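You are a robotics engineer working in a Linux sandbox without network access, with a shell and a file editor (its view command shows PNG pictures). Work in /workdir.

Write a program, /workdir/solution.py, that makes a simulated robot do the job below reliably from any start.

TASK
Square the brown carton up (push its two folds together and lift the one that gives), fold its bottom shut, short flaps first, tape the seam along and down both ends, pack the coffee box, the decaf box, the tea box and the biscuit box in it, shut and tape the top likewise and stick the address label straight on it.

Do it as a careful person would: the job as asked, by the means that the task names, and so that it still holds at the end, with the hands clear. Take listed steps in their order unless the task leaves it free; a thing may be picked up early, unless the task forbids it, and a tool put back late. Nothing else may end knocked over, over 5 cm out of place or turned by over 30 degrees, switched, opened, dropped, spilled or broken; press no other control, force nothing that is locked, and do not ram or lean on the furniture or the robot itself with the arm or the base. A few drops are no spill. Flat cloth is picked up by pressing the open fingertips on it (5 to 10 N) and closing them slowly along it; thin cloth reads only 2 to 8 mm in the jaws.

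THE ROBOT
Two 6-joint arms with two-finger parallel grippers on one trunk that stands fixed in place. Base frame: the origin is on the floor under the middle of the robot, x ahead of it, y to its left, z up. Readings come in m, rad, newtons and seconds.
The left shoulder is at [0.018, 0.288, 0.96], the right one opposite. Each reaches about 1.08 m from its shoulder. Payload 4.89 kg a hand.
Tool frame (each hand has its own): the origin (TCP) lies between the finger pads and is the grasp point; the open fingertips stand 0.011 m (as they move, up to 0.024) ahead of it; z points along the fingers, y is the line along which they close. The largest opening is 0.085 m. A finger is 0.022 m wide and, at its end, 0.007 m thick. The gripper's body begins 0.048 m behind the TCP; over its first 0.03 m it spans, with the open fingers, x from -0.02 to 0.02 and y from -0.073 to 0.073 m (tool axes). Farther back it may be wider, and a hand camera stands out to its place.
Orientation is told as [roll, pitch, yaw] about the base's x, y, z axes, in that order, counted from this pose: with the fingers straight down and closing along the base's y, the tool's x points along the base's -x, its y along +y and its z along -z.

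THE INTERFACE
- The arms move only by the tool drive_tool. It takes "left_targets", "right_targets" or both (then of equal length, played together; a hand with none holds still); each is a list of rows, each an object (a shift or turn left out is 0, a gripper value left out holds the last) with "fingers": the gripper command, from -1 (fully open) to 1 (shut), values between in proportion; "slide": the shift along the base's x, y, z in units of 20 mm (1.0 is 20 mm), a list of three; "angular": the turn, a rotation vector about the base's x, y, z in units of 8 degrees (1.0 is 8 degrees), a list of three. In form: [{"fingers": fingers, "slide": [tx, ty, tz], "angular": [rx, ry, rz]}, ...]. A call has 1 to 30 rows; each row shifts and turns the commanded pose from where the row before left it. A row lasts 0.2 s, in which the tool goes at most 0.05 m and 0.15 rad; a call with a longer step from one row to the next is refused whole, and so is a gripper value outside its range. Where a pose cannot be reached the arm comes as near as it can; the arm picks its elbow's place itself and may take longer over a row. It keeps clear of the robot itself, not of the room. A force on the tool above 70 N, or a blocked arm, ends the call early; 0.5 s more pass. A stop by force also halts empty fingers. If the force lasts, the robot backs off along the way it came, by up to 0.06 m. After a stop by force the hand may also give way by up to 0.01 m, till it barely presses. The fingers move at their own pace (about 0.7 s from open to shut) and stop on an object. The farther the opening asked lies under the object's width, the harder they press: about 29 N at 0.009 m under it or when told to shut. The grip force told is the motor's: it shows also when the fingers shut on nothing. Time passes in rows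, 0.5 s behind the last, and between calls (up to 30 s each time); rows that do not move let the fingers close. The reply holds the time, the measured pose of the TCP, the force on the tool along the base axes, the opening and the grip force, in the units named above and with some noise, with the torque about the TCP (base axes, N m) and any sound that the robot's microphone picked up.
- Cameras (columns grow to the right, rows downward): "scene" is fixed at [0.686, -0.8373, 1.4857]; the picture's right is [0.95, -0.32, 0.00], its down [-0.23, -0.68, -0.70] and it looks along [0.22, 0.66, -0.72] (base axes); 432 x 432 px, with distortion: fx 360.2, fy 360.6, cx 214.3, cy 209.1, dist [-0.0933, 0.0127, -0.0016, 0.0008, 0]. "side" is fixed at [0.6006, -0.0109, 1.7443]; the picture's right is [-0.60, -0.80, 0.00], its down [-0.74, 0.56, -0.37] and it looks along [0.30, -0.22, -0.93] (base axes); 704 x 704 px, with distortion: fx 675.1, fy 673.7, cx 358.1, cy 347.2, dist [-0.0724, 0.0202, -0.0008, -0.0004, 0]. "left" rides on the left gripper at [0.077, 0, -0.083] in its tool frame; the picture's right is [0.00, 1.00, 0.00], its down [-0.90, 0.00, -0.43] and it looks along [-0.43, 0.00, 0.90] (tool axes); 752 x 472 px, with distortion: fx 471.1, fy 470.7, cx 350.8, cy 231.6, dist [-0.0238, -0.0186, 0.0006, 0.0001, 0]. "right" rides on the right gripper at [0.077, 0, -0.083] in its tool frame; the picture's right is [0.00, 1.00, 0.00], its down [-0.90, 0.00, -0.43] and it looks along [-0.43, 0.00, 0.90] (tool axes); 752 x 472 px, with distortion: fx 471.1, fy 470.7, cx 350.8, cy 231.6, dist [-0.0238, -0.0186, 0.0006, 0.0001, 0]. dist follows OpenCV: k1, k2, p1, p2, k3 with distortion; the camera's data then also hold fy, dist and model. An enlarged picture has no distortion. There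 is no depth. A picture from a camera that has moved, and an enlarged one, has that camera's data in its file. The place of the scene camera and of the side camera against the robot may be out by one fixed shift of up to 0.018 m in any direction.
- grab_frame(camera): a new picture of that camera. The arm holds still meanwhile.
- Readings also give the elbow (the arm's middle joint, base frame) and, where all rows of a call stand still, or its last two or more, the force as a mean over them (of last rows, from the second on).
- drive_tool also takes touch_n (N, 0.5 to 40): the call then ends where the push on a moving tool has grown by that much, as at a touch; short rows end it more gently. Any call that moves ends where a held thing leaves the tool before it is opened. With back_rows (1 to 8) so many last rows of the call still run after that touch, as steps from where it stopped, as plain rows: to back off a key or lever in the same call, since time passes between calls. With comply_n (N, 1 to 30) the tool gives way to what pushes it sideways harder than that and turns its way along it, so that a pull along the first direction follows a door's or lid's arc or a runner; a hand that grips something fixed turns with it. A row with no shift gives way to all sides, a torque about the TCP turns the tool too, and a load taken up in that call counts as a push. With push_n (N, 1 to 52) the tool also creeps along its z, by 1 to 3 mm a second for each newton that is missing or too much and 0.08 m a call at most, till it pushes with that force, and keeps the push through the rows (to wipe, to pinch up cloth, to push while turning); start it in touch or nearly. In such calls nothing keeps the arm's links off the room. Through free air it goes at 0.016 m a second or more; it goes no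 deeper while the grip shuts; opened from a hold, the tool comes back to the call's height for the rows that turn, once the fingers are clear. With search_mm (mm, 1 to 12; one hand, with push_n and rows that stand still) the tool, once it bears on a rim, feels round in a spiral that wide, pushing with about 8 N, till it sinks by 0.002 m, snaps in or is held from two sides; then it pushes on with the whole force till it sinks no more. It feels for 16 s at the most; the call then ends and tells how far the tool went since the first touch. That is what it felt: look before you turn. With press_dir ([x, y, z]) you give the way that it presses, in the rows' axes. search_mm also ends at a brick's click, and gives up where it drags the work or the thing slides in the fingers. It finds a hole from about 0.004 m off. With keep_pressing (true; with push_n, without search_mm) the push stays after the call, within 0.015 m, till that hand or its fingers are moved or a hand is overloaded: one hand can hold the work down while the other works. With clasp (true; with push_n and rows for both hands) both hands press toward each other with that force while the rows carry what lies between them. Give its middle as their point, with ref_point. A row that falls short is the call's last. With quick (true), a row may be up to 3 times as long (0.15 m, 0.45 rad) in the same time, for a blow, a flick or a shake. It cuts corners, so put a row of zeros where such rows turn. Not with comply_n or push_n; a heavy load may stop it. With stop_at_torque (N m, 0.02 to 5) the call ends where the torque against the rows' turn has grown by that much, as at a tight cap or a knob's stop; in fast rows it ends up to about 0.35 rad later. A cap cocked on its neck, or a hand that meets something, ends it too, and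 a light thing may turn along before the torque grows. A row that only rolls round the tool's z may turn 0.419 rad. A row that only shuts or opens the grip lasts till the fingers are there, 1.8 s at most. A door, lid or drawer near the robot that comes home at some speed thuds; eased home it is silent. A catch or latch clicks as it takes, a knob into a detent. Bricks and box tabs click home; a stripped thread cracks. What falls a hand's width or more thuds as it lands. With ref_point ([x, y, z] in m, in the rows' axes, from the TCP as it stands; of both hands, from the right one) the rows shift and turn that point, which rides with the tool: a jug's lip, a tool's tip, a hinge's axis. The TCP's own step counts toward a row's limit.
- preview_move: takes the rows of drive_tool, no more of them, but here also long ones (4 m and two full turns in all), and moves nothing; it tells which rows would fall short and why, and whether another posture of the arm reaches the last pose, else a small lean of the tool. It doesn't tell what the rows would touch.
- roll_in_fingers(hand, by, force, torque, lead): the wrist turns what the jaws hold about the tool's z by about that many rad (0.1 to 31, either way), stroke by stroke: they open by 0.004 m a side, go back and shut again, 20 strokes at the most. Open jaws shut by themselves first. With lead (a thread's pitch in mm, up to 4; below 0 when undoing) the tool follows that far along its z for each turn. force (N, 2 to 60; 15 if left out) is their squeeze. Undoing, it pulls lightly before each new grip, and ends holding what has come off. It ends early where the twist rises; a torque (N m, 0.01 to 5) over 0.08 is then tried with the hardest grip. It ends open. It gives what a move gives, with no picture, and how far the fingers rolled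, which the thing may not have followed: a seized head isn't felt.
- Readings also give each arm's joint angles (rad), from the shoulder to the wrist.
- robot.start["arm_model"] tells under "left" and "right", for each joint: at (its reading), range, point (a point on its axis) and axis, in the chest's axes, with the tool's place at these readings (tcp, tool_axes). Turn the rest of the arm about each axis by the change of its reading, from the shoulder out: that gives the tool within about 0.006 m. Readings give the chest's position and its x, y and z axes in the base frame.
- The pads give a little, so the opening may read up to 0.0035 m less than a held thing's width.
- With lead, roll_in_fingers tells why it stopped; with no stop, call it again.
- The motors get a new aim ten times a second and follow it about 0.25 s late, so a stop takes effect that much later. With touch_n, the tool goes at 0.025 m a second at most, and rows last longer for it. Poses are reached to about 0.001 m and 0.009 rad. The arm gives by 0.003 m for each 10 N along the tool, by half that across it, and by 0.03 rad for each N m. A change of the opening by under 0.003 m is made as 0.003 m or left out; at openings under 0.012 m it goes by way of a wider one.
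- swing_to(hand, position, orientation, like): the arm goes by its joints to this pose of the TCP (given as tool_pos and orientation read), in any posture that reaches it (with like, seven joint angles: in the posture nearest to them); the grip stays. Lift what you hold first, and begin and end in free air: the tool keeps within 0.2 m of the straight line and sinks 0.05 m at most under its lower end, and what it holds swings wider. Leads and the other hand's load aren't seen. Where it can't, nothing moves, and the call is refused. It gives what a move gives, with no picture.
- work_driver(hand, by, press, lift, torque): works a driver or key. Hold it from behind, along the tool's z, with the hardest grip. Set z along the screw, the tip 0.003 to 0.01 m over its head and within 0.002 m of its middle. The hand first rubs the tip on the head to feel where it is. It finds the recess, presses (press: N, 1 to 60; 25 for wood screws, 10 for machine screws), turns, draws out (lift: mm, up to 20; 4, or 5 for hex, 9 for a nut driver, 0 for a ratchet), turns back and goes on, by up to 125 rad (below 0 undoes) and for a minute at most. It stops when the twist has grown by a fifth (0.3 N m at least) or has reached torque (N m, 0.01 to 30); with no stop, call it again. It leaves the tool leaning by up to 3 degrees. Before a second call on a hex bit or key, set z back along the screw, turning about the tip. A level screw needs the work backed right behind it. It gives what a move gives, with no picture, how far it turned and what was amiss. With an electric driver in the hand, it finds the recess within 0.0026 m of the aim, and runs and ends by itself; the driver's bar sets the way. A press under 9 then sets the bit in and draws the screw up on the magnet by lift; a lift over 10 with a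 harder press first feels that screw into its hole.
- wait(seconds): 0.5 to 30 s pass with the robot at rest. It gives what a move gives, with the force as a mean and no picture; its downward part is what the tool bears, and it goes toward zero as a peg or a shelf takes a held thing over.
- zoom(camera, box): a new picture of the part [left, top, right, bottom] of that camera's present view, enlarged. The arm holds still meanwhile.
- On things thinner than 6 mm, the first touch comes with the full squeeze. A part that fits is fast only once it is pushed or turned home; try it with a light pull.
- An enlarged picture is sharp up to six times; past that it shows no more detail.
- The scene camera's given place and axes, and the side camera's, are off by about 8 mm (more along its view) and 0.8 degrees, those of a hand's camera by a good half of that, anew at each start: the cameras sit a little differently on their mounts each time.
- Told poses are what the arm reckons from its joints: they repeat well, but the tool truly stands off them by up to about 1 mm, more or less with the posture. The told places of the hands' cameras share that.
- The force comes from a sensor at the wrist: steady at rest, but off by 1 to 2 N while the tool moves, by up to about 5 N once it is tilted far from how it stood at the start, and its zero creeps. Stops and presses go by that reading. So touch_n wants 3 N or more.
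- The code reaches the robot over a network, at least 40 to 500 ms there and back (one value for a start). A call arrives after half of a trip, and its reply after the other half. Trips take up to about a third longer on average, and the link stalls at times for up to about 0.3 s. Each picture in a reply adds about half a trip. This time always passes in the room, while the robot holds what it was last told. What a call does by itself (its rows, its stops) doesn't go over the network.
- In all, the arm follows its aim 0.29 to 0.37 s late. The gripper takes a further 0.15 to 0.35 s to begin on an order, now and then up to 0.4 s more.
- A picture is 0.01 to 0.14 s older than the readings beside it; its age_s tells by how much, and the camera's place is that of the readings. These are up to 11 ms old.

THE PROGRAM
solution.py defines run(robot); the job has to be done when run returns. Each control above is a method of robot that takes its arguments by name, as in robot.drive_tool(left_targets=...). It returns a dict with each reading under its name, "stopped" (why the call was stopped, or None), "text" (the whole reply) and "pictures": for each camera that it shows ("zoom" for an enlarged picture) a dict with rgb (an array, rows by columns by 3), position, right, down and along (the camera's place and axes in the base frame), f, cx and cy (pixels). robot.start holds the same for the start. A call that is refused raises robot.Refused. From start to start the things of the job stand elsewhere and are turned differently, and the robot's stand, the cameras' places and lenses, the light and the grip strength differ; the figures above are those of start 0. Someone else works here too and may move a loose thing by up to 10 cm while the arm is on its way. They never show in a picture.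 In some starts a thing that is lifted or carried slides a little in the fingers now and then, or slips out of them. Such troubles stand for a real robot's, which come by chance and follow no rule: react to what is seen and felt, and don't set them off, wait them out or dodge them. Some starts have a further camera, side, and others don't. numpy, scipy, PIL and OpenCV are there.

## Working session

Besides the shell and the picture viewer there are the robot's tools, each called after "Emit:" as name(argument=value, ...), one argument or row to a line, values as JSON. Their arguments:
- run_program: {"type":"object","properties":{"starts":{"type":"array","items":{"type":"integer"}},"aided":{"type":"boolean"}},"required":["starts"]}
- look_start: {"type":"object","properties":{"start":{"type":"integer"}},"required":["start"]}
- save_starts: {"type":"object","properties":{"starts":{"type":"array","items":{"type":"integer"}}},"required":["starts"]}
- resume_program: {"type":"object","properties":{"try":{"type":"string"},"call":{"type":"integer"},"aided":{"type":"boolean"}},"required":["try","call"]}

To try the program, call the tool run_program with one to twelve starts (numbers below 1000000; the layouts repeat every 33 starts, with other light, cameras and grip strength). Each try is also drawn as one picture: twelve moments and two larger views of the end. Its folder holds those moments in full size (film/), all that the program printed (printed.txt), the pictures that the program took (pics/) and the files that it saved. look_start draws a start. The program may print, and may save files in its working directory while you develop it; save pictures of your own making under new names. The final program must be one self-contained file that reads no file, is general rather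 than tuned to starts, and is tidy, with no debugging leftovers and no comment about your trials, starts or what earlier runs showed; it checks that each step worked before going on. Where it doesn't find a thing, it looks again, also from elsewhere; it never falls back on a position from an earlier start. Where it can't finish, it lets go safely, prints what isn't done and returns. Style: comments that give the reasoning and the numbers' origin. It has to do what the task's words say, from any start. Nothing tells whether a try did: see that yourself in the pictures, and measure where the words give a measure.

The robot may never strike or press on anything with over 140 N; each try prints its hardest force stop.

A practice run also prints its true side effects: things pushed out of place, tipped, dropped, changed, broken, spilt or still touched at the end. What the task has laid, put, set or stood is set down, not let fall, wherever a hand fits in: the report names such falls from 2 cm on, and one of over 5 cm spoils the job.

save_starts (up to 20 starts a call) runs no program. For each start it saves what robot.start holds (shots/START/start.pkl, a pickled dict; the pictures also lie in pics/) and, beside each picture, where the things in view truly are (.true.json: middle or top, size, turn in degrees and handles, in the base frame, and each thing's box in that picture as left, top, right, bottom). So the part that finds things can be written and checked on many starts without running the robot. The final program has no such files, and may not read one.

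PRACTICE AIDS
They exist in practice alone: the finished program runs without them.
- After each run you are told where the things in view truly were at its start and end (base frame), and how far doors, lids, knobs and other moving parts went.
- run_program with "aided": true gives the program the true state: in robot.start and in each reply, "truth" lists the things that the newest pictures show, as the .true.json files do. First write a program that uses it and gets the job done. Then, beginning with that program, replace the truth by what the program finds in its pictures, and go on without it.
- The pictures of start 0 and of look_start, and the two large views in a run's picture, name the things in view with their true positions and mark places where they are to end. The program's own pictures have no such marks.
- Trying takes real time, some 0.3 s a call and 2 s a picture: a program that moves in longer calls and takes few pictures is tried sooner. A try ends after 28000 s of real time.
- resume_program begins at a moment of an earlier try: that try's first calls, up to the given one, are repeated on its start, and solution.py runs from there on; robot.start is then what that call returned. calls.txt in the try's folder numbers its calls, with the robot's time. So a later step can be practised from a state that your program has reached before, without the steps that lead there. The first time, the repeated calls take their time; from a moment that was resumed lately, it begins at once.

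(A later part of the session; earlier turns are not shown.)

```bash
cd /workdir && sed -n 330,700p src/d_job.py
```

```text
        """
        name, hand, grasp, box = carried
        length, width, height = box.size
        if box.tumbled:
            tip = rot(X, 50)
            grasp, width = Pose(tip @ (grasp.p + Y * width / 2) + Y * height / 2, tip @ grasp.R, grasp.w), height
        around = self.obstacles(name)
        for place in self.free_places(length + 0.016, width + 0.05, box.place.origin, keep_clear, but=name):
            pose = place.pose(grasp)
            if all(in_reach(hand, each, 0.025) for each in (pose, moved(pose, Z * 0.06))) and any(
                    in_reach(either, Pose(place.at(z=0.1), DOWN), 0.025) for either in HANDS):
                balls = arm_balls(hand, pose._replace(w=box.size[1] + 0.02))
                if min(block.gap(balls) for block in around) > 0:
                    return place, pose
        return None

    def move_box(self, name, keep_clear):
        """Put a box out of the way, flat on the bench and where it can be taken upright."""
        grasps = self.box_grasps(name)
        if not grasps:
            return self.drag_box(name)
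        hand = next((hand for hand, grasp in grasps.items()
                     if self.parking(Carried(name, hand, grasp, self.boxes[name]), keep_clear)), None)
        if hand is None:
            raise Trouble(f"no room for the {name} box")
        if self.take_box(name, hand):
            self.park_box(keep_clear)

    def park_box(self, keep_clear):
        name, hand, grasp, box = self.carried
        place, pose = self.parking(self.carried, keep_clear) or (box.place, box.place.pose(grasp))
        self.travel(hand, moved(pose, Z * 0.05), room=0.08, step=0.03)
        self.set_down(pose, box.size[1] + 0.016)
        self.boxes[name] = Box(place, BOXES[name])
        self.arms.shift(hand, Z * 0.02 - pose.R[:, 2] * 0.045, step=0.015)
        if box.tumbled:
            self.boxes[name] = self.search_box(name, place.origin)

    def drag_box(self, name):
        """Draw a box that lies too far off nearer, with a fingertip on its top."""
        place, size = box = self.boxes[name]
        hand = min(HANDS, key=lambda h: np.linalg.norm(place.origin - SHOULDER[h]))
        outline, around = box.block().foot(), self.obstacles(name)[1:]
        back = unit((SHOULDER[hand] - place.origin) * (1, 1, 0))
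        way = max((rot(Z, angle) @ back * 0.07 for angle in (0, 20, -20, 40, -40, 60, -60)),
                  key=lambda by: min(0.01, *(block.gap(outline + (*(by * share), 0))
                                             for block in around for share in (0.5, 1))))
        top = place.at(z=size[2]) - back * 0.008
        pose = tip_at(top, leaning_to_reach(hand, [top + Z * 0.04], DOWN, 0.0), 0.0)
        self.travel(hand, moved(pose, Z * 0.04), room=0.15)
        if self.arms.feel(hand, moved(pose, Z * 0.005), -Z) is not None:
            self.arms.shift(hand, -Z * 0.003, step=0.003)
            self.arms.shift(hand, way, step=0.008)
        self.arms.shift(hand, Z * 0.04)
        self.boxes[name] = self.search_box(name, place.origin + way)

    def clear(self, zones):
        """Move the boxes out of some blocks of the bench, and lay those flat that have tumbled."""
        for _ in range(14):
            gaps = {name: min(zone.gap(box.block().foot()) for zone in zones) for name, box in self.boxes.items()}
            amiss = [name for name, box in self.boxes.items()
                     if gaps[name] <= 0 or box.tumbled or box.place.origin[2] > self.eyes.height + 0.003]
            if not amiss:
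                return
            self.move_box(min(amiss, key=lambda name: (not self.box_grasps(name), gaps[name])), zones)
        raise Trouble("the boxes stay in the way")

    def work_zone(self):
        """Room for the flat carton at the work spot and for the fingers at its folds; later, for it to stand."""
        if self.shape.kind == "upright":
            return centred_block(self.carton, 0.17, 0.24, 0.1)
        return Block(self.spot, (-0.14, -0.31, 0), (0.14, 0.19, 0.1))

    def seat(self):
        """The end of the carton where the next box goes, and the height of its underside."""
        return (1, -1)[len(self.packed) % 2], 2 * CARD + (BOXES["coffee"][2] if len(self.packed) >= 2 else 0)

    def lies_well(self, box):
        """Whether a box in the carton lies low enough, and leaves room for those still to come."""
        side, floor = self.seat()
        x, y, z = self.carton.local(box.place.points(box_parts(box.size)[0])).T
        aside = (side * y).min() > -0.003
        if len(self.packed) >= 2:
            return z.max() < HALF_SHUT + SHORT_HINGE and (len(self.packed) == 3 or aside)
        return not box.tumbled and z.min() < floor + 0.01 and aside and abs(x.mean()) < 0.02

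    def put_in(self):
        """Set the carried box on its seat, and see how it has come to lie."""
        name, hand, grasp, _ = self.carried
        arms, (side, floor) = self.arms, self.seat()
        # The camera goes toward the carton's middle; the boxes' ends stay 10 mm apart.
        place = Place(self.carton.at(0, side * 0.05, floor), self.carton.yaw - side * 90 * np.sign(grasp.R[0, 0]))
        pose, rim = place.pose(grasp), HALF_SHUT + HALF_TUBE - floor
        self.travel(hand, self.above(hand, pose, rim + 0.025), room=0.15, step=0.03)
        if arms.follow({hand: [self.above(hand, pose, rim - 0.07), moved(pose, Z * 0.03)]}, step=0.005, touch=8):
            raise Trouble(f"the {name} box does not go in")
        self.set_down(pose, BOXES[name][1] + 0.012, lowest=floor - CARD)  # any lower, it would stand on the bench
        self.boxes[name], pose = Box(place, BOXES[name]), pose._replace(w=arms.aim[hand].w)
        arms.follow({hand: [self.above(hand, pose, rim - 0.07), self.above(hand, pose, rim + 0.01)]}, step=0.02)
        box, agreement = self.find_box(name, [self.snap(hand)], self.inside(), BOXES[name], floor)
        if agreement > SEEN:
            self.boxes[name] = box

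    def pack(self):
        """Two stacks of two on the carton's middle line: only there do the knuckles fit in."""
        self.settle()
        for name in list(BOXES)[len(self.packed):]:
            for _ in range(10):
                if self.in_carton(self.boxes[name]) and (self.lies_well(self.boxes[name]) or not self.box_grasps(name)):
                    break
                self.clear([centred_block(self.carton, 0.15, 0.22, 0.1)])
                grasps = self.box_grasps(name, upright=True)
                if not grasps:
                    self.move_box(name, [self.work_zone()])
                elif self.take_box(name, next(iter(grasps)), upright=True):
                    self.put_in()
            else:
                raise Trouble(f"the {name} box could not be packed")
            del self.boxes[name]
            self.packed.append(name)

    # ------------------------------------------------------------ squaring

    def choose_spot(self):
        """As far to the right, away from the boxes, as the left arm and the gun allow."""
        edge = self.bench.place
        for y in np.arange(-0.2, 0.1, 0.01):
            spot = Place(edge.at(WORK_INSET, y), WORK_YAW)
            farthest = spot.pose(Pose(vec(0, -0.04, 0.13), rot(Z, -90) @ DOWN))  # the left hand, packing
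            fold = Block(spot, (-0.14, -0.31, 0), (0.14, 0, 0.1)).foot()
            if in_reach(LEFT, farthest, 0.016) and min(block.gap(fold) for block in gun_blocks(self.gun)) > 0.01:
                return spot
        raise Trouble("no room to work in")

    def bring_flat(self):
        """Slide the flat carton to the work spot, under a fingertip of each hand."""
        arms, goal = self.arms, self.spot.shifted(y=-HALF_WIDE)
        fixed = [*gun_blocks(self.gun), centred_block(self.label, 0.11, 0.11, LABEL_HEIGHT)]
        for _ in range(6):
            ways = [[self.carton.toward(goal, share, share ** late) for share in np.linspace(0, 1, 13)]
                    for late in (1, 2, 4, 0.5)]
            way = max(ways, key=lambda places: min(0.01, *(block.gap(flat_block(place).foot())
                                                           for place in places[1:] for block in fixed)))
            self.clear([self.work_zone()] + [centred_block(place, 0.27, 0.39, 0.1) for place in way[2::2]])
            self.see_carton(Shape("flat"))
            if self.carton.near(goal, 0.015, 4):
                return
            if not self.carton.near(way[0], 0.025, 8):
                continue
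            way = [Place(place.origin + (self.carton.origin - way[0].origin) * (1 - share), place.yaw)
                   for place, share in zip(way, np.linspace(0, 1, 13))]
            paths = {}
            for hand in HANDS:
                tips = [place.at(0, SIDE[hand] * 0.16, 0.009) for place in way]
                axes = leaning_to_reach(hand, tips + [tips[0] + Z * 0.05], end_axes(hand, 8), 0.0)
                paths[hand] = [tip_at(tip, axes, 0.0) for tip in tips]
                self.travel(hand, moved(paths[hand][0], Z * 0.05))
            for hand in HANDS:
                lower = arms.feel(hand, paths[hand][0], -Z)
                if lower is None:
                    raise Trouble("the flat carton is not felt")
                paths[hand] = [moved(pose, -Z * (lower + 14 * GIVE)) for pose in paths[hand]]
            arms.follow({hand: paths[hand][:1] for hand in HANDS}, step=0.003)
            arms.follow(paths, step=0.008)
            arms.follow({hand: [moved(paths[hand][-1], Z * 0.06)] for hand in HANDS}, step=0.02)
            self.carton = goal
        raise Trouble("the flat carton does not come to the work spot")

    def open_up(self):
        """Push the folds together and swing the right one, which is hinged to the upper layer, up.

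        The left fingertips' edge bears on the lower layer and the right one's on the upper:
        pushed at other heights, the flat card only closes more tightly.
        """
        arms, place, pair = self.arms, self.carton, 0.05
        is_flat = self.shape.kind == "flat"
        first, gap = (13, 0.008) if is_flat else (self.shape.shear, 0.005)
        fold = gap + HALF_LONG + HALF_WIDE * (1 if is_flat else cos(first))

        def fingers(hand, y, z, tilt):
            return place.pose(edge_at(vec(0, y, z), end_axes(hand, tilt), pair))

        def backstop(y, tilt):  # the fingers' outer corners stay on the bench as they tilt
            return fingers(LEFT, y, 2 * HALF_FINGER * sin(tilt) + sag[LEFT] - 0.0003, tilt)

        def swung(angle, radius):
            return fingers(RIGHT, fold + 0.003 - 2 * HALF_LONG - radius * cos(angle), CARD + radius * sin(angle),
                           np.interp(angle, [80, 110], [12, 0]))

        sag, tilts = {}, {LEFT: 8, RIGHT: 12} if is_flat else {LEFT: 8}
        beside = {hand: fingers(hand, SIDE[hand] * fold, 2 * HALF_FINGER * sin(tilt), tilt) for hand, tilt in tilts.items()}
        for hand in beside:
            self.travel(hand, self.above(hand, beside[hand], 0.07))
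        for hand in beside:
            lower = arms.feel(hand, beside[hand], -Z, within=0.02)
            if lower is None or lower < -0.003:  # it stands on the card: the carton has been moved
                return arms.follow({h: [moved(arms.aim[h], Z * 0.06)] for h in beside})
            sag[hand] = -lower
        arms.go(LEFT, backstop(fold, 8), step=0.003)
        if is_flat:
            right = fold - 2 * HALF_FLAT
            arms.feel(RIGHT, fingers(RIGHT, right, 0.0095 + sag[RIGHT], 12), place.axes[:, 1], 2 * gap + 0.002, 5)
            self.shape = Shape("tube", shear=first)
            # A lift of 12 mm takes the layers past their dead point; about 18 N then opens them.
            arms.go(RIGHT, fingers(RIGHT, right + 0.005, 0.0095 + sag[RIGHT], 12), step=0.003)
            arms.go(RIGHT, fingers(RIGHT, right + 0.006, 0.0215, 12), step=0.004)
            arms.follow({LEFT: [backstop(fold - 0.005, 8)], RIGHT: [fingers(RIGHT, right + 0.011, 0.0215, 12)]}, step=0.001)
            arms.follow({LEFT: [backstop(fold, 8)], RIGHT: [fingers(RIGHT, right + 0.006, 0.0265, 12)]}, step=0.001)
        else:
            self.travel(RIGHT, swung(first, 0.19))
            arms.go(RIGHT, swung(first, 0.1465), step=0.005)
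        # A radius 3 mm short keeps the edge in the fold. At 7 mm short it presses with 15 N, and the
        # bench's friction then holds the 2.5 N of the creases when the left hand has to make way.
        angles = span(first, 96, 4)
        arms.follow({LEFT: [backstop(fold + np.interp(a, [40, 96], [0.002, 0.006]), np.interp(a, [40, 75, 96], [8, 19, 30]))
                            for a in angles], RIGHT: [swung(a, np.interp(a, [65, 88], [0.1465, 0.143])) for a in angles]})
        arms.pressing[RIGHT] = arms.aim[RIGHT]
        away = moved(arms.aim[LEFT], place.axes @ vec(0, 0.01, 0.01))
        arms.follow({LEFT: [away, moved(away, place.axes @ vec(0, 0.02, 0.06)), moved(away, place.axes @ vec(0, 0.14, 0.2))]})
        # The creases spring back by half, so the walls are taken well past square.
        arms.follow({RIGHT: [swung(a, np.interp(a, [100, 115], [0.143, 0.145])) for a in span(96, 124, 4)]
                     + [swung(a, np.interp(a, [64, 100], [0.15, 0.145])) for a in span(120, 64, 6)]})
        arms.shift(RIGHT, place.axes @ vec(0, -0.03, 0.04))
        self.carton, self.shape = place.shifted(y=fold - HALF_LONG - HALF_WIDE * cos(62)), Shape("tube", shear=62)

    def square(self):
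        """Open the carton and stand it on its top flaps."""
        shapes = {Shape("flat"), Shape("tube", shear=62), Shape("inverted", shear=80)}
        for _ in range(6):
            if self.shape.kind != "flat":
                self.see_carton(self.shape, *shapes - {self.shape})
            if self.shape.kind == "inverted":
                return
            if self.shape.kind == "flat":
                self.bring_flat()
                self.open_up()
            elif self.shape.shear < 54:  # the fingers would slide off walls so slanted, and squash it
                self.clear([centred_block(self.carton, 0.28, 0.5, 0.1)])
                self.open_up()
            else:
                self.clasp(self.spot, 90)
                self.shape = Shape("inverted", shear=80)
        raise Trouble("the carton does not open")

    def clasp(self, goal, turn=0):
        """Clasp the carton by its end walls and move it to a goal, turning it away from the robot.

        The hands turn with it, so they begin tilted toward the robot, the more the farther off it stands.
        """
        arms, start, squared = self.arms, self.carton, self.shape._replace(shear=90)
        outline = np.vstack(squared.parts())[:, ::2] - (0, squared.middle)
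        low, clear = self.shape.middle - squared.middle, 0.02  # a sheared carton squares up in the clasp

        def hands(share, gap, lift):
            place, angle = start.toward(goal, share), turn * share
            height = (outline @ vec(sin(angle), -cos(angle))).max() + lift
            return {hand: place.pose(edge_at(vec(0, SIDE[hand] * (HALF_LONG + CARD + gap), height),
                                             end_axes(hand, 33, angle - first), 0.0)) for hand in HANDS}

        def drive(*poses, **how):
            arms.follow({hand: [pose[hand] for pose in poses] for hand in HANDS}, **how)

        for first in range(58 if turn else 30, 84, 4):
            if all(in_reach(hand, hands(share, gap, clear)[hand], 0.006) for hand in HANDS for share in (0, 1) for gap in (0, 0.05)):
                break
        for hand, pose in hands(0, 0.045, low + clear).items():
            self.travel(hand, pose)
        drive(hands(0, 0.02, low), step=0.02)
        drive(hands(0, -0.004, low), hands(0, -0.004, clear), step=0.005)  # about 12 N
        # It is turned clear of the bench: scraping on that, it would twist back between the fingertips.
        drive(*(hands(share, -0.004, clear) for share in np.linspace(0, 1, 24)))
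        drive(hands(1, -0.004, 0), hands(1, 0.004, 0), hands(1, 0.02, 0), hands(1, 0.05, clear), step=0.006)
        self.carton = goal

    def tip_over(self, before, after):
        """Give the carton a quarter turn away from the robot, from one shape to the next."""
        if self.see_carton(before, after):
            self.clasp(self.spot, 90)
            self.shape = after
            if not self.see_carton(after, before):
                raise Trouble("the carton has not turned")

    def settle(self):
        """See where the carton stands, and bring it back if it has strayed from the work spot."""
        for _ in range(3):
            self.see_carton()
            if self.carton.near(self.spot.shifted(turn=2), 0.025, 6):  # folding turns it a little to the left
                return
            self.clasp(self.spot)
        raise Trouble("the carton does not stay at the work spot")

    # ------------------------------------------------------------ folding

    def fold_short_flaps(self, most):
        """Fold both short flaps at once, so that the pushes cancel, and leave the right hand on them."""
        arms, pair = self.arms, 0.04

        def on_flap(hand, angle, radius=0.058, tilt=None, gap=0.0):
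            axes = end_axes(hand, np.interp(angle, [0, 90], [30, 18]) if tilt is None else tilt)
            along, out = vec(0, -SIDE[hand] * sin(angle), cos(angle)), vec(0, SIDE[hand] * cos(angle), sin(angle))
            point = vec(0, SIDE[hand] * HALF_LONG, self.shape.middle + SHORT_HINGE) + along * radius
            return self.carton.pose(tip_at(point + out * (CARD + HALF_FINGER * abs(out @ axes[:, 0]) + gap), axes, pair))

        for hand in HANDS:
            self.travel(hand, on_flap(hand, 0, gap=0.03))
        angles = (*span(-10, most, 5), *span(most, 88, 8))
        arms.follow({hand: [on_flap(hand, a) for a in angles] for hand in HANDS})
        # The left hand keeps its flap down from near the crease, leaning out of the right one's way.
        arms.follow({LEFT: [on_flap(LEFT, 88, 0.03, 48)], RIGHT: [on_flap(RIGHT, 88)]}, step=0.008)
        arms.pressing[LEFT] = arms.aim[LEFT]
        arms.follow({RIGHT: [on_flap(RIGHT, a) for a in span(88, 40, 10)] + [on_flap(RIGHT, 40, 0.1, gap=0.03)]})

        def astride(y, height):  # beyond the seam, where the near flap does not reach
            point = vec(0.042, y, self.shape.middle + SHORT_HINGE + CARD + height)
            return self.carton.pose(tip_at(point, rot(Z, spin) @ DOWN, OPEN))

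        # The camera goes behind, as nearly as the wrist's range allows.
        for spin in (180, 185, 175, 190, 170, 195, 165, 200, 160):
            if all(in_reach(RIGHT, astride(y, 0)) and abs(posture(RIGHT, astride(y, 0)).q[5]) < 2.91 for y in (0, -0.025)):
                break
        self.travel(RIGHT, self.above(RIGHT, astride(-0.025, 0), 0.1))
        arms.follow({RIGHT: [astride(-0.025, 0.05), astride(-0.02, 0.03), astride(-0.008, 0.012), astride(0, -0.003)]},
                    step=0.008)
        arms.pressing[RIGHT] = arms.aim[RIGHT]
        arms.follow({LEFT: [on_flap(LEFT, 88, 0.03, 48, 0.015), on_flap(LEFT, 30, 0.05, 48, 0.04)]}, step=0.02)

    def fold_long_flap(self, hand, side, y, axes):
        """Press on a long flap's edge and lead it down. A plain push would only slide the carton.

        axes gives the hand's axes for each angle of the flap. Gives the way to let the flap up again.
        """
        arms = self.arms

        def on_edge(angle, radius, lift=0.0):
            along, out = vec(-side * sin(angle), 0, cos(angle)), vec(side * cos(angle), 0, sin(angle))
            point = vec(side * HALF_WIDE, y, self.shape.middle + LONG_HINGE + lift) + along * radius + out * CARD
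            return self.carton.pose(tip_at(point, axes(angle), 0.0))

        self.travel(hand, self.above(hand, on_edge(0, FLAP), 0.025))
        lower = arms.feel(hand, on_edge(0, FLAP), -Z)
        if lower is None:
            raise Trouble("a long flap is not where it should be")
        # 3 mm inside the edge gives about 10 N, enough to hold the carton by friction.
        arms.follow({hand: [on_edge(a, np.interp(a, [30, 60, 90], [0.072, 0.068, 0.06]),
                                    -lower * max(0, 1 - a / 90) + 0.004 * max(0, a / 30 - 2)) for a in span(0, 92, 3)]})
        arms.pressing[hand] = arms.aim[hand]
        return [on_edge(a, 0.062, 0.006) for a in span(90, 35, 12)] + [on_edge(25, 0.07, 0.04)]

    def fold(self, most):
        """Short flaps, near flap, far flap. Let go, the long ones spring halfway back."""
        arms = self.arms
        for _ in range(4):
            self.settle()
            near_done, far_done = self.shape.near > 0, self.shape.far > 0
            if near_done and far_done:
                return
            if not (near_done or far_done):
                self.fold_short_flaps(most)
            if not near_done:
                leave = self.fold_long_flap(LEFT, -1, 0.068, lambda angle: rot(X, -20) @ rot(Y, -20 - angle / 5) @ DOWN)
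                if RIGHT in arms.pressing:  # even when it has sprung back, that flap keeps the short ones down
                    arms.go(RIGHT, self.above(RIGHT, arms.aim[RIGHT], 0.11), step=0.02)
                arms.follow({LEFT: leave}, step=0.02)
            if not far_done:
                top = self.carton.at(HALF_WIDE, -0.03, self.shape.middle + HALF_TUBE + 0.01)
                axes = self.carton.axes.T @ leaning_to_reach(RIGHT, [top], self.carton.axes @ DOWN, 0.0)
                arms.follow({RIGHT: self.fold_long_flap(RIGHT, 1, -0.03, lambda angle: axes)}, step=0.02)
        raise Trouble("the flaps do not fold")

    def hold_seam(self):
        """Press both long flaps flat near the left end, with a finger on each."""
```

```bash
cd /workdir && sed -n 700,1090p src/d_job.py
```

```text
        """Press both long flaps flat near the left end, with a finger on each."""
        arms = self.arms
        hold = self.carton.pose(tip_at(vec(0, 0.085, self.shape.middle + HALF_SHUT), end_axes(LEFT, 25), 0.064))
        self.travel(LEFT, moved(hold, Z * 0.08))
        zero = arms.force(LEFT)
        arms.go(LEFT, hold, step=0.01)
        arms.bear(LEFT, moved(hold, -Z * 0.007), -Z, 24, zero)
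        if abs(arms.pose(LEFT).p[2] - hold.p[2]) > 0.006:
            raise Trouble("the flaps do not lie flat")
        self.shape = self.shape._replace(short=90, near=90, far=90)

    # ------------------------------------------------------------ taping

    def gun_way(self, place, grasp):
        """Poses that roll the gripped gun up on the edge of its nose, lift it and swing it to the right.

        Lifted level, it would turn in a weak grip under its own weight, which lies 70 mm ahead of
        the fingers. Rolled by 55 degrees it bears mostly on one jaw. So it goes level only for want of room.
        The way ends low and near the bench's edge: what falls from there stays within reach.
        """
        around, shares = self.obstacles("gun"), np.linspace(0, 1, 12)
        handle = rod((-0.055 - grasp.p @ X) * grasp.R[0], (0, 0, 0), 0.017)
        for yaw, lift in itertools.product((0, -15, -30, -45), (0.1, 0.15)):
            turns = [rot(Z, yaw * share) @ rot(X, 55 * share) for share in shares]
            way = [place.pose(Pose(GUN_NOSE + turn @ (grasp.p - GUN_NOSE), turn @ grasp.R, 0.0)) for turn in turns]
            nearer, swing = self.bench.place.at(0.08)[0] - way[-1].p[0], wrap(place.yaw + yaw + 60)
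            way += [Pose(way[-1].p + vec(nearer * share ** 2, 0, lift * share),
                         rot(Z, place.yaw + yaw - swing * share) @ rot(X, 55 + 15 * share) @ grasp.R, 0.0) for share in shares[1:]]
            if all(is_free(RIGHT, pose, around, 0.005, handle) for pose in way[5:]):
                return way
        return [moved(place.pose(grasp._replace(w=0.0)), Z * 0.1 * share) for share in shares]

    def grip_gun(self, pose, balls, way_home):
        """Go down on the handle and shut the jaws. Tells whether they hold it."""
        arms, before = self.arms, moved(pose, -pose.R[:, 2] * 0.06)
        self.travel(RIGHT, before)
        if not arms.go(RIGHT, pose, step=0.005, touch=8) and arms.take(RIGHT, HANDLE_WIDTH, 0.0, balls):
            self.carried, self.gun, self.way_home = Carried("gun", RIGHT), None, way_home
            return True
        arms.grip(RIGHT, pose.w)
        arms.go(RIGHT, before, step=0.015)
        return False

    def take_gun(self):
        """Grip the handle from above, with the hand leant back no more than its reach demands."""
        for _ in range(6):
            upturned, place = self.find_gun(self.gun.at(0.05)), self.gun
            grasp = next((grasp for grasp in (Pose(GUN_GRIP, rot(Y, -pitch) @ DOWN, 0.05) for pitch in (0, 5, 10, 15))
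                          if all(is_free(RIGHT, moved(each.pose(grasp), Z * up), self.obstacles("gun", "sheet"))
                                 for each in (place, self.gun_home) for up in (0, 0.06))), None)
            if upturned or grasp is None:
                self.lift_gun_home(upturned)
            elif self.grip_gun(place.pose(grasp), gun_balls(grasp), self.gun_way(self.gun_home, grasp)[::-1]):
                return self.arms.follow({RIGHT: self.gun_way(place, grasp)})
        raise Trouble("the tape gun could not be picked up")

    def end_grasps(self):
        """Poses in the gun's axes that take its handle's end where it lies now, the most upright first."""
        around = self.obstacles("gun", "sheet") + gun_blocks(self.gun)[1:]  # where it lies flat, the sheet does not stand
        grasps = [Pose(GUN_END, rot(X, tilt) @ rot(Y, pitch) @ rot(Z, spin) @ DOWN, 0.06)
                  for tilt in (0, 12, -12, 24, -24) for pitch in (0, -15, 15, -30, 30, -45, 45) for spin in (0, 180)]
        return [grasp for grasp in grasps if is_free(RIGHT, self.gun.pose(grasp), around)]

    def slide_gun_home(self):
        """Draw the gun home along the bench, where it cannot fall again. Tells whether there was a free way."""
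        around = self.obstacles("gun", "sheet")
        ways = [[self.gun.toward(self.gun_home, share, share ** late) for share in np.linspace(0, 1, 13)] for late in (1, 3, 0.4)]
        ways = [way for way in ways if all(block.gap(part.foot()) > 0 for place in way[2:-1]
                                           for part in gun_blocks(place) for block in around[1:])]
        for grasp, way in itertools.product(self.end_grasps(), ways):
            poses = [place.pose(grasp._replace(w=0.0)) for place in way]
            if all(is_free(RIGHT, pose, around) for pose in poses):
                if self.grip_gun(self.gun.pose(grasp), rod((0, 0, 0), (0, 0, 0), 0.015), poses):
                    self.put_gun_back()
                return True
        return False

    def lift_gun_home(self, upturned):
        """Lay a gun that lies upside down, or hemmed in, on its plate at home.

        Taken by the end of its handle, it swings down between the pads as it is lifted. It is
        then set on its nose, leaning to the side that is to lie below, and lowered about that.
        """
        around, length = self.obstacles("gun", "sheet"), GUN_NOSE[0] + ROLLER_RADIUS - GUN_END[0]
        steps = [(0, length + 0.03, 0), (0.7 * length, length + 0.02, 65)] + [
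            (length * (1 - cos(angle)), length * sin(angle), min(65, 30 + angle)) for angle in span(72, 0, 6)]
        for grasp, turn in itertools.product(self.end_grasps(), (0, 15, -15)):
            axes = rot(Z, 0 if (grasp.R[1, 1] < 0) == upturned else 180) @ DOWN
            way = [self.gun_home.shifted(turn=turn).pose(Pose(GUN_END + vec(x, 0, z), rot(Y, -ahead) @ axes, 0.0)) for x, z, ahead in steps]
            if all(is_free(RIGHT, pose, around) for pose in way):
                break
        else:
            raise Trouble("the tape gun is out of reach")
        pose = self.gun.pose(grasp)
        if self.grip_gun(pose, rod((0, 0, 0.06), (0, 0, length - 0.06), 0.07), way):
            back = unit((SHOULDER[RIGHT] - pose.p) * (1, 1, 0))
            lifted = [moved(self.arms.aim[RIGHT], Z * (length + 0.03) + back * drawn) for drawn in span(0, 0.4, 0.02)]
            self.arms.go(RIGHT, next((each for each in lifted if in_reach(RIGHT, each)), lifted[-1]), step=0.015)
            self.put_gun_back()

    def put_gun_back(self):
        self.travel(RIGHT, self.way_home[0], step=0.03)
        self.arms.follow({RIGHT: [moved(pose, Z * 0.01) for pose in self.way_home[1:]]}, step=0.025)
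        # A drooping nose lands first; the bench turns the gun level again in the fingers with under 6 N.
        self.set_down(self.way_home[-1], 0.05, force=9)
        self.gun = self.gun_home
        self.arms.shift(RIGHT, Z * 0.07, step=0.02)

    def restore_gun(self):
        """Find the gun where it has fallen, which is somewhat ahead of the fingers, and bring it home."""
        point = self.arms.lost_at + X * 0.1
        for _ in range(4):
            self.find_gun(point)
            self.carried = None
            if self.gun.near(self.gun_home, 0.04, 20) or not self.slide_gun_home():
                return
            point = self.gun.at(0.05)

    def see_gun(self):
        """How the gun sits in the fingers: while it hangs level, its weight can turn it in them."""
        grip = Place(self.arms.aim[RIGHT].p, self.carton.yaw)
        self.arms.pressing[RIGHT] = self.arms.aim[RIGHT]
        for across in (0, -0.04):
            picture = self.look(LEFT, grip.at(across, 0.28, 0.1), grip.origin, grip.yaw - 90)
            grasp = self.eyes.gun_grasp(picture, self.arms.pose(RIGHT))
            if grasp and np.linalg.norm(rotvec(grasp.R @ DOWN)) < math.radians(20):
                return grasp
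        raise Trouble("the tape gun does not sit well in the fingers")

    def lay_tape(self):
        """One strip up the right end, along the seam and down the left end.

        The tape sticks from about 4 N on, while 0.9 N m about the grip prises the jaws open. So the
        gun points at each face as squarely as the wrist allows, though always with its roller
        trailing: a leading roller catches on the carton's edge.
        """
        arms, top, end = self.arms, self.shape.middle + HALF_SHUT, HALF_LONG + CARD
        felt = np.zeros(3)  # how far the faces lie from where they seemed, in the carton's axes
        soft = 0.0009       # what the wrist gives, at the roller, for each newton across the gun

        def roller(y, z, facing, trail, force=0.0, off=0.0):
            """The pose that presses the roller on a point whose surface faces that far from up."""
            normal = vec(0, sin(facing), cos(facing))
            nose, side = vec(0, -sin(trail), -cos(trail)), vec(0, -cos(trail), sin(trail))
            gun = np.c_[nose, side, np.cross(nose, side)]
            lever = gun @ (GUN_ROLLER - grasp.p)
            across = normal - unit(lever) * (normal @ unit(lever))
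            centre = vec(0, y, top + z) + felt + normal * (ROLLER_RADIUS + off)
            return self.carton.pose(Pose(centre - lever - force * (GIVE * normal + soft * across), gun @ grasp.R, 0.0))

        def drive(*poses, step=0.008, settle=False):
            """Gives the force at the end."""
            arms.follow({RIGHT: list(poses)}, step=step, turn=5, settle=settle)
            return arms.force(RIGHT)

        def press(y, z, facing, trail, force, give):
            inward = -vec(0, sin(facing), cos(facing))
            felt[:] += inward * arms.bear(RIGHT, roller(y, z, facing, trail, force), self.carton.axes @ inward, force, zero, give)

        grasp = Pose(GUN_GRIP, DOWN)
        self.travel(RIGHT, roller(-end, -0.05, -90, 13, off=0.05), step=0.03, turn=5)
        grasp = self.see_gun()
        self.hold_seam()
        arms.heard.clear()
        zero = drive(roller(-end, -0.05, -90, 13, off=0.015), step=0.015, settle=True)
        press(-end, -0.05, -90, 13, 5.8, GIVE + soft)
        # The corner is a step: the short flap's crease lies 7.5 mm under the long flaps' top.
        drive(roller(-end, -0.014, -90, 13, 5.8), roller(-end, -0.0075, -85, 14, 4), roller(-end, -0.0075, -70, 16, 3),
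              *(roller(-HALF_LONG, 0, *turn) for turn in ((-60, 18, 2), (-40, 22, 2), (-20, 26, 3), (0, 28, 5))), step=0.02)
        press(-0.104, 0, 0, 28, 8, 0.0005)
        drive(roller(-0.06, 0, 0, 28, 8))
        if "rip" not in arms.heard:
            raise Trouble("no tape comes off the roll")

        steep = next((trail for trail in (70, 68) if in_reach(RIGHT, roller(end, -0.055, 90, trail, 6), 0)), 66)

        def corner():  # the roller goes wide round the second one, so that it is sure to be off the top
            return [roller(HALF_LONG, 0, 0, 34, 6), roller(HALF_LONG, 0, 25, 46, 3), roller(HALF_LONG, 0, 55, 58, off=0.003),
                    roller(end, -0.004, 80, 66, off=0.006), roller(end, -0.014, 90, steep, off=0.006)]

        # The tape now holds the flaps. The left hand leaves the seam for the far left corner,
        # where it leans so that its arm leaves the most room for the right one.
        passing = np.vstack([balls for pose in corner()
                             for balls in (arm_balls(RIGHT, pose) + (0, 0, 0, ARM_MARGIN), placed(gun_balls(grasp), pose.p, pose.R))])
        holds = [self.carton.pose(tip_at(vec(0.066, y, top + 0.007), lean(toward, 60, -158), 0.0))
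                 for y in (0.07, 0.088) for toward in np.arange(45, 66, 2.5)]
        hold = max(holds, key=lambda pose: (in_reach(LEFT, moved(pose, Z * 0.04), 0.006),
                                            min(0.03, ball_gap(arm_balls(LEFT, pose), passing))))
        arms.pressing[RIGHT] = arms.aim[RIGHT]
        arms.shift(LEFT, Z * 0.04, step=0.012)
        self.travel(LEFT, moved(hold, Z * 0.04))
        arms.bear(LEFT, moved(hold, -Z * 0.009), -Z, 22, arms.force(LEFT))

        for y in (-0.06, 0.02, 0.1):
            drive(roller(y, 0, 0, 28, 8))
            press(y, 0, 0, 28, 8, 0.0005)
        zero = drive(*corner(), settle=True)
        press(end, -0.014, 90, steep, 6, 0.0007)
        drive(roller(end, -0.055, 90, steep, 6), step=0.005)
        # As the gun is drawn away, the tape parts at the last point pressed.
        drive(roller(end, -0.055, 90, 66, off=0.015), roller(end, -0.05, 90, 30, off=0.045),
              roller(end, 0.06, 90, 22, off=0.06), roller(0, 0.06, 0, 20), step=0.015)
        arms.shift(LEFT, Z * 0.04, step=0.015)

    def taped(self):
        top = self.shape.middle + HALF_SHUT
        pictures = [self.look(hand, self.carton.at(-0.05, SIDE[hand] * 0.3, top + 0.16), self.carton.at(0, SIDE[hand] * 0.08, top + 0.02),
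                              self.carton.yaw - SIDE[hand] * 78) for hand in HANDS]
        found = self.eyes.carton(pictures, self.bench.place.origin, self.carton, [Shape(self.shape.kind, 90, 90, 90, 90)])
        return bool(found) and self.eyes.taped(pictures, found[0], top)

    def seal(self, most):
        """Fold the upper flaps and tape them. A strip that has a gap is covered with a whole one."""
        kind = self.shape.kind
        while not (self.strips[kind] and self.taped()):
            self.fold(most)
            if self.strips[kind] == 3:
                if self.shape.near < 90:
                    raise Trouble("the tape does not hold the flaps")
                return print("The tape holds the flaps, but is not seen to run from end to end.")
            self.take_gun()
            self.lay_tape()
            self.strips[kind] += 1
            self.put_gun_back()

    # ------------------------------------------------------------ the label

    def label_grasp(self):
        """A hand and its pose that pinch the label's overhang from the front, or None."""
        for pitch, hand in itertools.product((25, 32, 39), HANDS):
            axes = pinch_axes(hand, pitch)
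            pose = self.label.pose(tip_at(vec(PINCHED - LABEL_LONG / 2, 0, LABEL_HEIGHT), axes, 0.0))._replace(w=0.03)
            before = moved(pose, -self.label.axes[:, 0] * 0.04)
            if in_reach(hand, pose) and in_reach(hand, moved(pose, Z * 0.1)) and all(
                    block.gap(arm_balls(hand, each)) > 0.01 for each in (pose, before) for block in self.obstacles("feeder")):
                return hand, pose
        return None

    def slide_aside(self):
        """Move the shut carton along the bench's edge until it no longer stands before the label."""
        start = self.carton
        for shift in sorted(np.arange(-0.24, 0.3, 0.02), key=abs):
            self.carton = goal = Place(start.origin + Y * shift, start.yaw)
            fingers = centred_block(goal, 0.16, 0.4, 0.1).foot()
            if (self.label_grasp() and min(block.gap(fingers) for block in gun_blocks(self.gun)) > 0
                    and all(in_reach(hand, goal.pose(edge_at(vec(0, SIDE[hand] * y, 0.08), end_axes(hand, 33, -38), 0.0)))
                            for hand in HANDS for y in (HALF_LONG, HALF_LONG + 0.055))):
                self.carton = start
                return self.clasp(goal)
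        raise Trouble("the label cannot be reached")

    def take_label(self):
        arms = self.arms
        for _ in range(5):
            self.label = self.find_label()
            if self.label_grasp() is None:
                self.slide_aside()
                self.see_carton()
                continue
            hand, pose = self.label_grasp()
            ahead = self.label.axes[:, 0]
            self.travel(hand, moved(pose, Z * 0.03 - ahead * 0.04), room=0.1)
            # The label bends about the feeder's edge, 13 mm beyond the fingertips: they are to point at it.
            pinch = moved(pose, -Z * 0.013 * pose.R[2, 2] / (pose.R[:, 2] @ ahead))
            arms.follow({hand: [moved(pose, -ahead * 0.04), pose, pinch]}, step=0.008)
            arms.grip(hand, 0.0)
            arms.follow({hand: [moved(pinch._replace(w=0.0), Z * up - ahead * back) for up, back in ((0.03, 0.005), (0.125, 0.02))]},
                        step=0.008)
            return hand
        raise Trouble("the label could not be picked up")

    def see_label(self, hand, guess, parts):
        """The label on or over the carton, seen along its middle line, where its bend does not mislead."""
        top = 2 * HALF_SHUT
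        return self.eyes.label(self.look(hand, guess.at(0, SIDE[hand] * 0.13, top + 0.26), guess.at(0, -SIDE[hand] * 0.03, top),
                                         guess.yaw - SIDE[hand] * 90), guess, parts)

    def stick_label(self):
        """Lower the label on the near flap, drooping end first, and press it on from the middle outward."""
        arms, top, half = self.arms, 2 * HALF_SHUT, LABEL_WIDE / 2
        self.see_carton()
        hand = self.take_label()
        other, side = OTHER[hand], SIDE[hand]
        seat = self.carton.shifted(-HALF_WIDE / 2)

        def holding(place, y, z, pitch, opening=0.0):
            return place.pose(tip_at(vec(0, side * y, top + z), rot(Z, -side * 90) @ pinch_axes(hand, pitch), opening))

        def over(y, z, opening=0.03):
            return seat.pose(tip_at(vec(0, side * y, top + z), rot(X, side * 6) @ rot(Y, -6) @ rot(Z, side * 90) @ DOWN, opening))

        def dab(ys, opening):  # rubbing would drag the carton along
            arms.follow({other: [over(y, z, opening) for y in ys for z in (0.008, deep, deep, 0.008)]}, step=0.008)

        self.travel(hand, holding(seat, 0.045, 0.13, 5), room=0.15, step=0.02)
        arms.go(hand, holding(seat, 0.045, 0.06, 5), step=0.006)
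        arms.pressing[hand] = arms.aim[hand]
        # Only its end touches so far, and slides freely: a label that has turned in the fingers can be set straight.
        seen = self.see_label(other, seat, [np.array([(x, side * y, top + z) for x in (-half, half) for y, z in ((-0.079, 0), (0.05, 0.062))])])
        if seen is None:
            raise Trouble("the label is not in the fingers")
        straight = Place(seat.points(seen.local(seat.origin) * X), 2 * seat.yaw - seen.yaw)
        arms.follow({hand: [holding(straight, *way) for way in ((0.045, 0.06, 5), (0.055, 0.03, 20), (0.059, 0.014, 32))]},
                    step=0.005, turn=4)
        arms.pressing[hand] = arms.aim[hand]
        self.travel(other, over(0, 0.04))
        deep = -0.002 - arms.bear(other, over(0, -0.002), -Z, 10, arms.force(other))
        dab((0, -0.023, -0.046, -0.069), 0.03)
        arms.follow({other: [over(0.012, 0.008), over(0.012, deep)]}, step=0.008)
        arms.pressing[other] = arms.aim[other]
        # Pinned down, the label peels off the lower finger as that is drawn back.
        arms.go(hand, holding(straight, 0.059, 0.014, 32, 0.013))
        arms.go(hand, holding(straight, 0.1, 0.014, 32, 0.013), step=0.004)
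        arms.go(hand, holding(straight, 0.19, 0.07, 32, 0.013), step=0.015)
        dab((0.012, 0.03, 0.05, 0.069), 0.03)
        dab(span(0.069, -0.069, 0.024), 0.046)
        arms.shift(other, Z * 0.05)
        seen = self.see_label(other, seat, [corners((-half, half), (-LABEL_LONG / 2, LABEL_LONG / 2), [top])])
        if seen is None or not seen.near(seat, 0.02, 5):
            print("The label does not seem to lie straight on the carton.")

    # ------------------------------------------------------------ the whole

    def prepare(self):
        self.survey()
        self.spot = self.choose_spot()

    def steps(self):
        lying = Shape("lying")
        return [("find the things", self.prepare), ("square the carton", self.square),
                ("shut and tape the bottom", lambda: self.seal(132)),
                ("lay it on its side", lambda: self.tip_over(Shape("inverted", 90, 90, 90, 90), lying)),
                ("stand it upright", lambda: self.tip_over(lying, Shape("upright"))), ("pack the boxes", self.pack),
                ("shut and tape the top", lambda: self.seal(97)), ("stick the label on", self.stick_label)]

    def let_go(self):
        """Take the hands off the work, and put down what they still carry."""
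        arms = self.arms
        arms.pressing.clear()
        for hand in HANDS:
            pose = arms.aim[hand]
            if pose.p[2] < self.eyes.height + 0.38:
                back = pose if arms.load[hand] is not None else moved(pose, -pose.R[:, 2] * 0.025)
                arms.follow({hand: [back, self.above(hand, back, 0.15)]}, step=0.015)
        if self.carried and arms.load[self.carried.hand] is not None:
            if self.carried.name == "gun":
                self.put_gun_back()
            else:
                self.park_box([self.work_zone()])
        for hand in HANDS:
            self.rest(hand)

    def recover(self):
        """After a trouble: let go, find what has slipped from the fingers and fetch the gun home."""
        self.let_go()
        if self.carried and self.carried.name == "gun":
            self.restore_gun()
        elif self.carried:
            self.boxes[self.carried.name] = self.search_box(self.carried.name, self.arms.lost_at)
            self.carried = None

    def attempt(self, name, step):
        try:
            step()
            return True
        except (Trouble, self.arms.robot.Refused) as trouble:
            print(f"Could not {name}: {trouble}.")
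            return False

    def carry_out(self, name, step):
        """Try a step until it works. No try begins with something in a hand, or lying no one knows where."""
        for _ in range(7):
            if self.attempt(name, step):
                return True
            if not any(self.attempt("recover", self.recover) for _ in range(3)) and self.carried:
                break
        return False

    def work(self):
        steps = self.steps()
        for index, (name, step) in enumerate(steps):
            if not self.carry_out(name, step):
                return print("Not done: " + "; ".join(name for name, _ in steps[index:]) + ".")
        self.attempt("let go", self.let_go)
        print("All steps are done.")


def run(robot):
    Job(robot).work()
```

```bash
cd /workdir && python3 - <<'E'
import cv2, numpy as np, glob
d='runs/055_start57/'
fs=['151_right','153_right','155_right','164_right']
ims=[cv2.imread(d+'pics/'+f+'.png') for f in fs]
ims=[cv2.resize(i,(752,472)) for i in ims]
cv2.imwrite('m.png',np.vstack([np.hstack(ims[:2]),np.hstack(ims[2:])]))
E
ls runs/055_start57/film; sed -n 200,360p runs/055_start57/log.txt | grep -v -E "PIC|find gun|look>travel" | cut -c1-200
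```

```text
00_0s.png
01_64s.png
02_101s.png
03_175s.png
04_260s.png
05_403s.png
06_556s.png
07_811s.png
08_949s.png
09_1171s.png
10_1371s.png
11_1610s.png
[162] t465 grip_gun>travel:952 R[816 -427 828]e[-1 0 -0]F[-0 -0 -1]w60.5
[163] t468 slide_gun_>grip_gun:1585 R[817 -427 768]e[-0 0 0]F[-1 0 0]w60.5
[164] t470 take>grip:334 R[817 -427 769]e[-0 -0 1]F[-1 -0 1]w34.0
[165] t472 grip_gun>grip:334 R[817 -427 768]e[-0 0 0]F[-0 -0 0]w60.9
[166] t474 slide_gun_>grip_gun:1589 R[816 -427 828]e[-1 0 -0]F[-1 -0 -1]w60.9
[173] t493 grip_gun>travel:952 R[815 -426 828]e[0 -0 -0]F[-0 -1 -0]w60.5
[174] t496 slide_gun_>grip_gun:1585 R[814 -426 768]e[-1 -0 0]F[-0 -1 0]w60.5
[175] t499 take>grip:334 R[814 -426 769]e[-1 -0 1]F[-1 -1 2]w34.0
[176] t501 grip_gun>grip:334 R[814 -426 768]e[-1 -0 0]F[-0 -0 0]w60.9
[177] t503 slide_gun_>grip_gun:1589 R[814 -427 828]e[-0 -0 0]F[0 -1 -1]w60.9
[180] t514 grip_gun>travel:952 R[811 -427 828]e[-1 0 0]F[-1 -1 0]w60.5
[181] t517 slide_gun_>grip_gun:1585 R[811 -427 768]e[-1 0 0]F[-1 0 -0]w60.5
[182] t520 take>grip:334 R[810 -427 769]e[-1 -0 1]F[0 -1 -0]w34.0
[183] t522 grip_gun>grip:334 R[810 -427 768]e[-1 -0 0]F[-0 -1 -0]w60.9
[184] t524 slide_gun_>grip_gun:1589 R[811 -428 829]e[-0 -0 1]F[-1 -1 -1]w60.9
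[191] t541 grip_gun>travel:952 R[808 -429 828]e[-1 -0 -0]F[-1 -1 1]w60.5
[192] t545 slide_gun_>grip_gun:1585 R[808 -429 769]e[-1 -1 1]F[-0 0 -0]w60.5
[193] t548 take>grip:334 R[808 -429 769]e[-0 -0 1]F[-0 -1 1]w34.3
[194] t549 grip_gun>grip:334 R[808 -429 768]e[-0 -0 0]F[-1 0 0]w60.9
[195] t551 slide_gun_>grip_gun:1589 R[808 -429 829]e[-1 -0 1]F[-0 -1 0]w60.9
   carton (0.579 -0.170 23.2) -> (0.580 -0.170 23.5) inverted [89. 88. 48. 48.] err 1,1,0.5 0.94 kbf=44 kw=91 fbf=47 ftf=1 lbf=87 ltf=0 lw=89 rbf=87 rtf=-0 rw=89
[202] t573 grip_gun>travel:952 R[806 -429 828]e[-0 -0 0]F[0 -0 -0]w60.5
[203] t576 lift_gun_h>grip_gun:1585 R[806 -429 768]e[0 -0 0]F[-0 -1 0]w60.5
[204] t578 take>grip:334 R[806 -429 769]e[-0 -0 1]F[-0 0 -0]w34.0
[205] t580 grip_gun>grip:334 R[806 -429 769]e[-0 -0 1]F[0 -0 0]w60.9
[206] t582 lift_gun_h>grip_gun:1589 R[806 -430 829]e[-0 -1 1]F[-1 -0 -0]w60.9
[209] t591 grip_gun>travel:952 R[805 -431 829]e[-0 0 1]F[-0 -0 0]w60.5
[210] t595 lift_gun_h>grip_gun:1585 R[805 -432 769]e[0 -1 1]F[-0 -1 0]w60.5
[211] t597 take>grip:334 R[805 -432 769]e[0 -1 1]F[-1 -2 1]w34.0
[212] t599 grip_gun>grip:334 R[805 -432 769]e[0 -1 1]F[-0 -0 0]w60.9
[213] t601 lift_gun_h>grip_gun:1589 R[805 -432 829]e[0 -1 1]F[0 -1 -1]w60.9
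[218] t617 grip_gun>travel:952 R[846 -474 834]e[1 -1 1]F[-1 0 0]w60.5
[219] t618 grip_gun>travel:952 R[849 -476 829]e[1 -1 1]F[-0 -0 0]w60.5
[220] t622 lift_gun_h>grip_gun:1585 R[848 -476 769]e[0 -1 1]F[-1 -0 1]w60.5
[221] t624 take>grip:334 R[849 -476 771]e[1 -1 3]F[0 -0 5]w50.3
[222] t626 grip_gun>grip:334 R[848 -475 769]e[0 -1 1]F[-1 -1 -0]w59.8
[223] t628 lift_gun_h>grip_gun:1589 R[848 -476 829]e[0 -1 1]F[-1 0 -0]w59.8
[229] t645 grip_gun>travel:952 R[807 -430 830]e[1 -0 2]F[-0 -0 -0]w59.8
[230] t649 lift_gun_h>grip_gun:1585 R[807 -430 769]e[0 -0 1]F[-1 0 1]w59.8
[231] t651 take>grip:334 R[807 -430 770]e[1 -0 2]F[0 -1 1]w34.0
[232] t653 grip_gun>grip:334 R[807 -430 770]e[1 -0 2]F[0 -0 0]w60.9
[233] t655 lift_gun_h>grip_gun:1589 R[806 -430 830]e[-0 -0 2]F[0 -0 0]w60.9
[238] t671 grip_gun>travel:952 R[849 -466 840]e[0 0 2]F[-1 -1 -0]w60.5
[239] t672 grip_gun>travel:952 R[854 -469 829]e[1 0 1]F[-0 -0 0]w60.5
[240] t676 lift_gun_h>grip_gun:1585 R[853 -469 770]e[-0 1 2]F[-0 -1 0]w60.5
[241] t678 take>grip:334 R[853 -469 770]e[-0 1 2]F[2 -1 0]w34.7
[242] t680 grip_gun>grip:334 R[853 -469 770]e[-0 0 2]F[-0 -1 -0]w60.5
[243] t682 lift_gun_h>grip_gun:1589 R[853 -469 830]e[-0 0 1]F[-0 -1 -1]w60.5
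!!! Could not shut and tape the bottom: the tape gun is not to be seen. <lambda>:1879>seal:1769>take_gun:1595>find_gun:1046
[259] t722 recover>let_go:1892 R[843 -484 1158]e[0 1 1]F[1 -0 0]w85.3
[260] t725 let_go>rest:957 L[480 420 1150]e[0 -0 0]F[1 -1 0]w84.7
[261] t729 let_go>rest:957 R[480 -420 1151]e[-0 0 1]F[0 -1 1]w85.3
```

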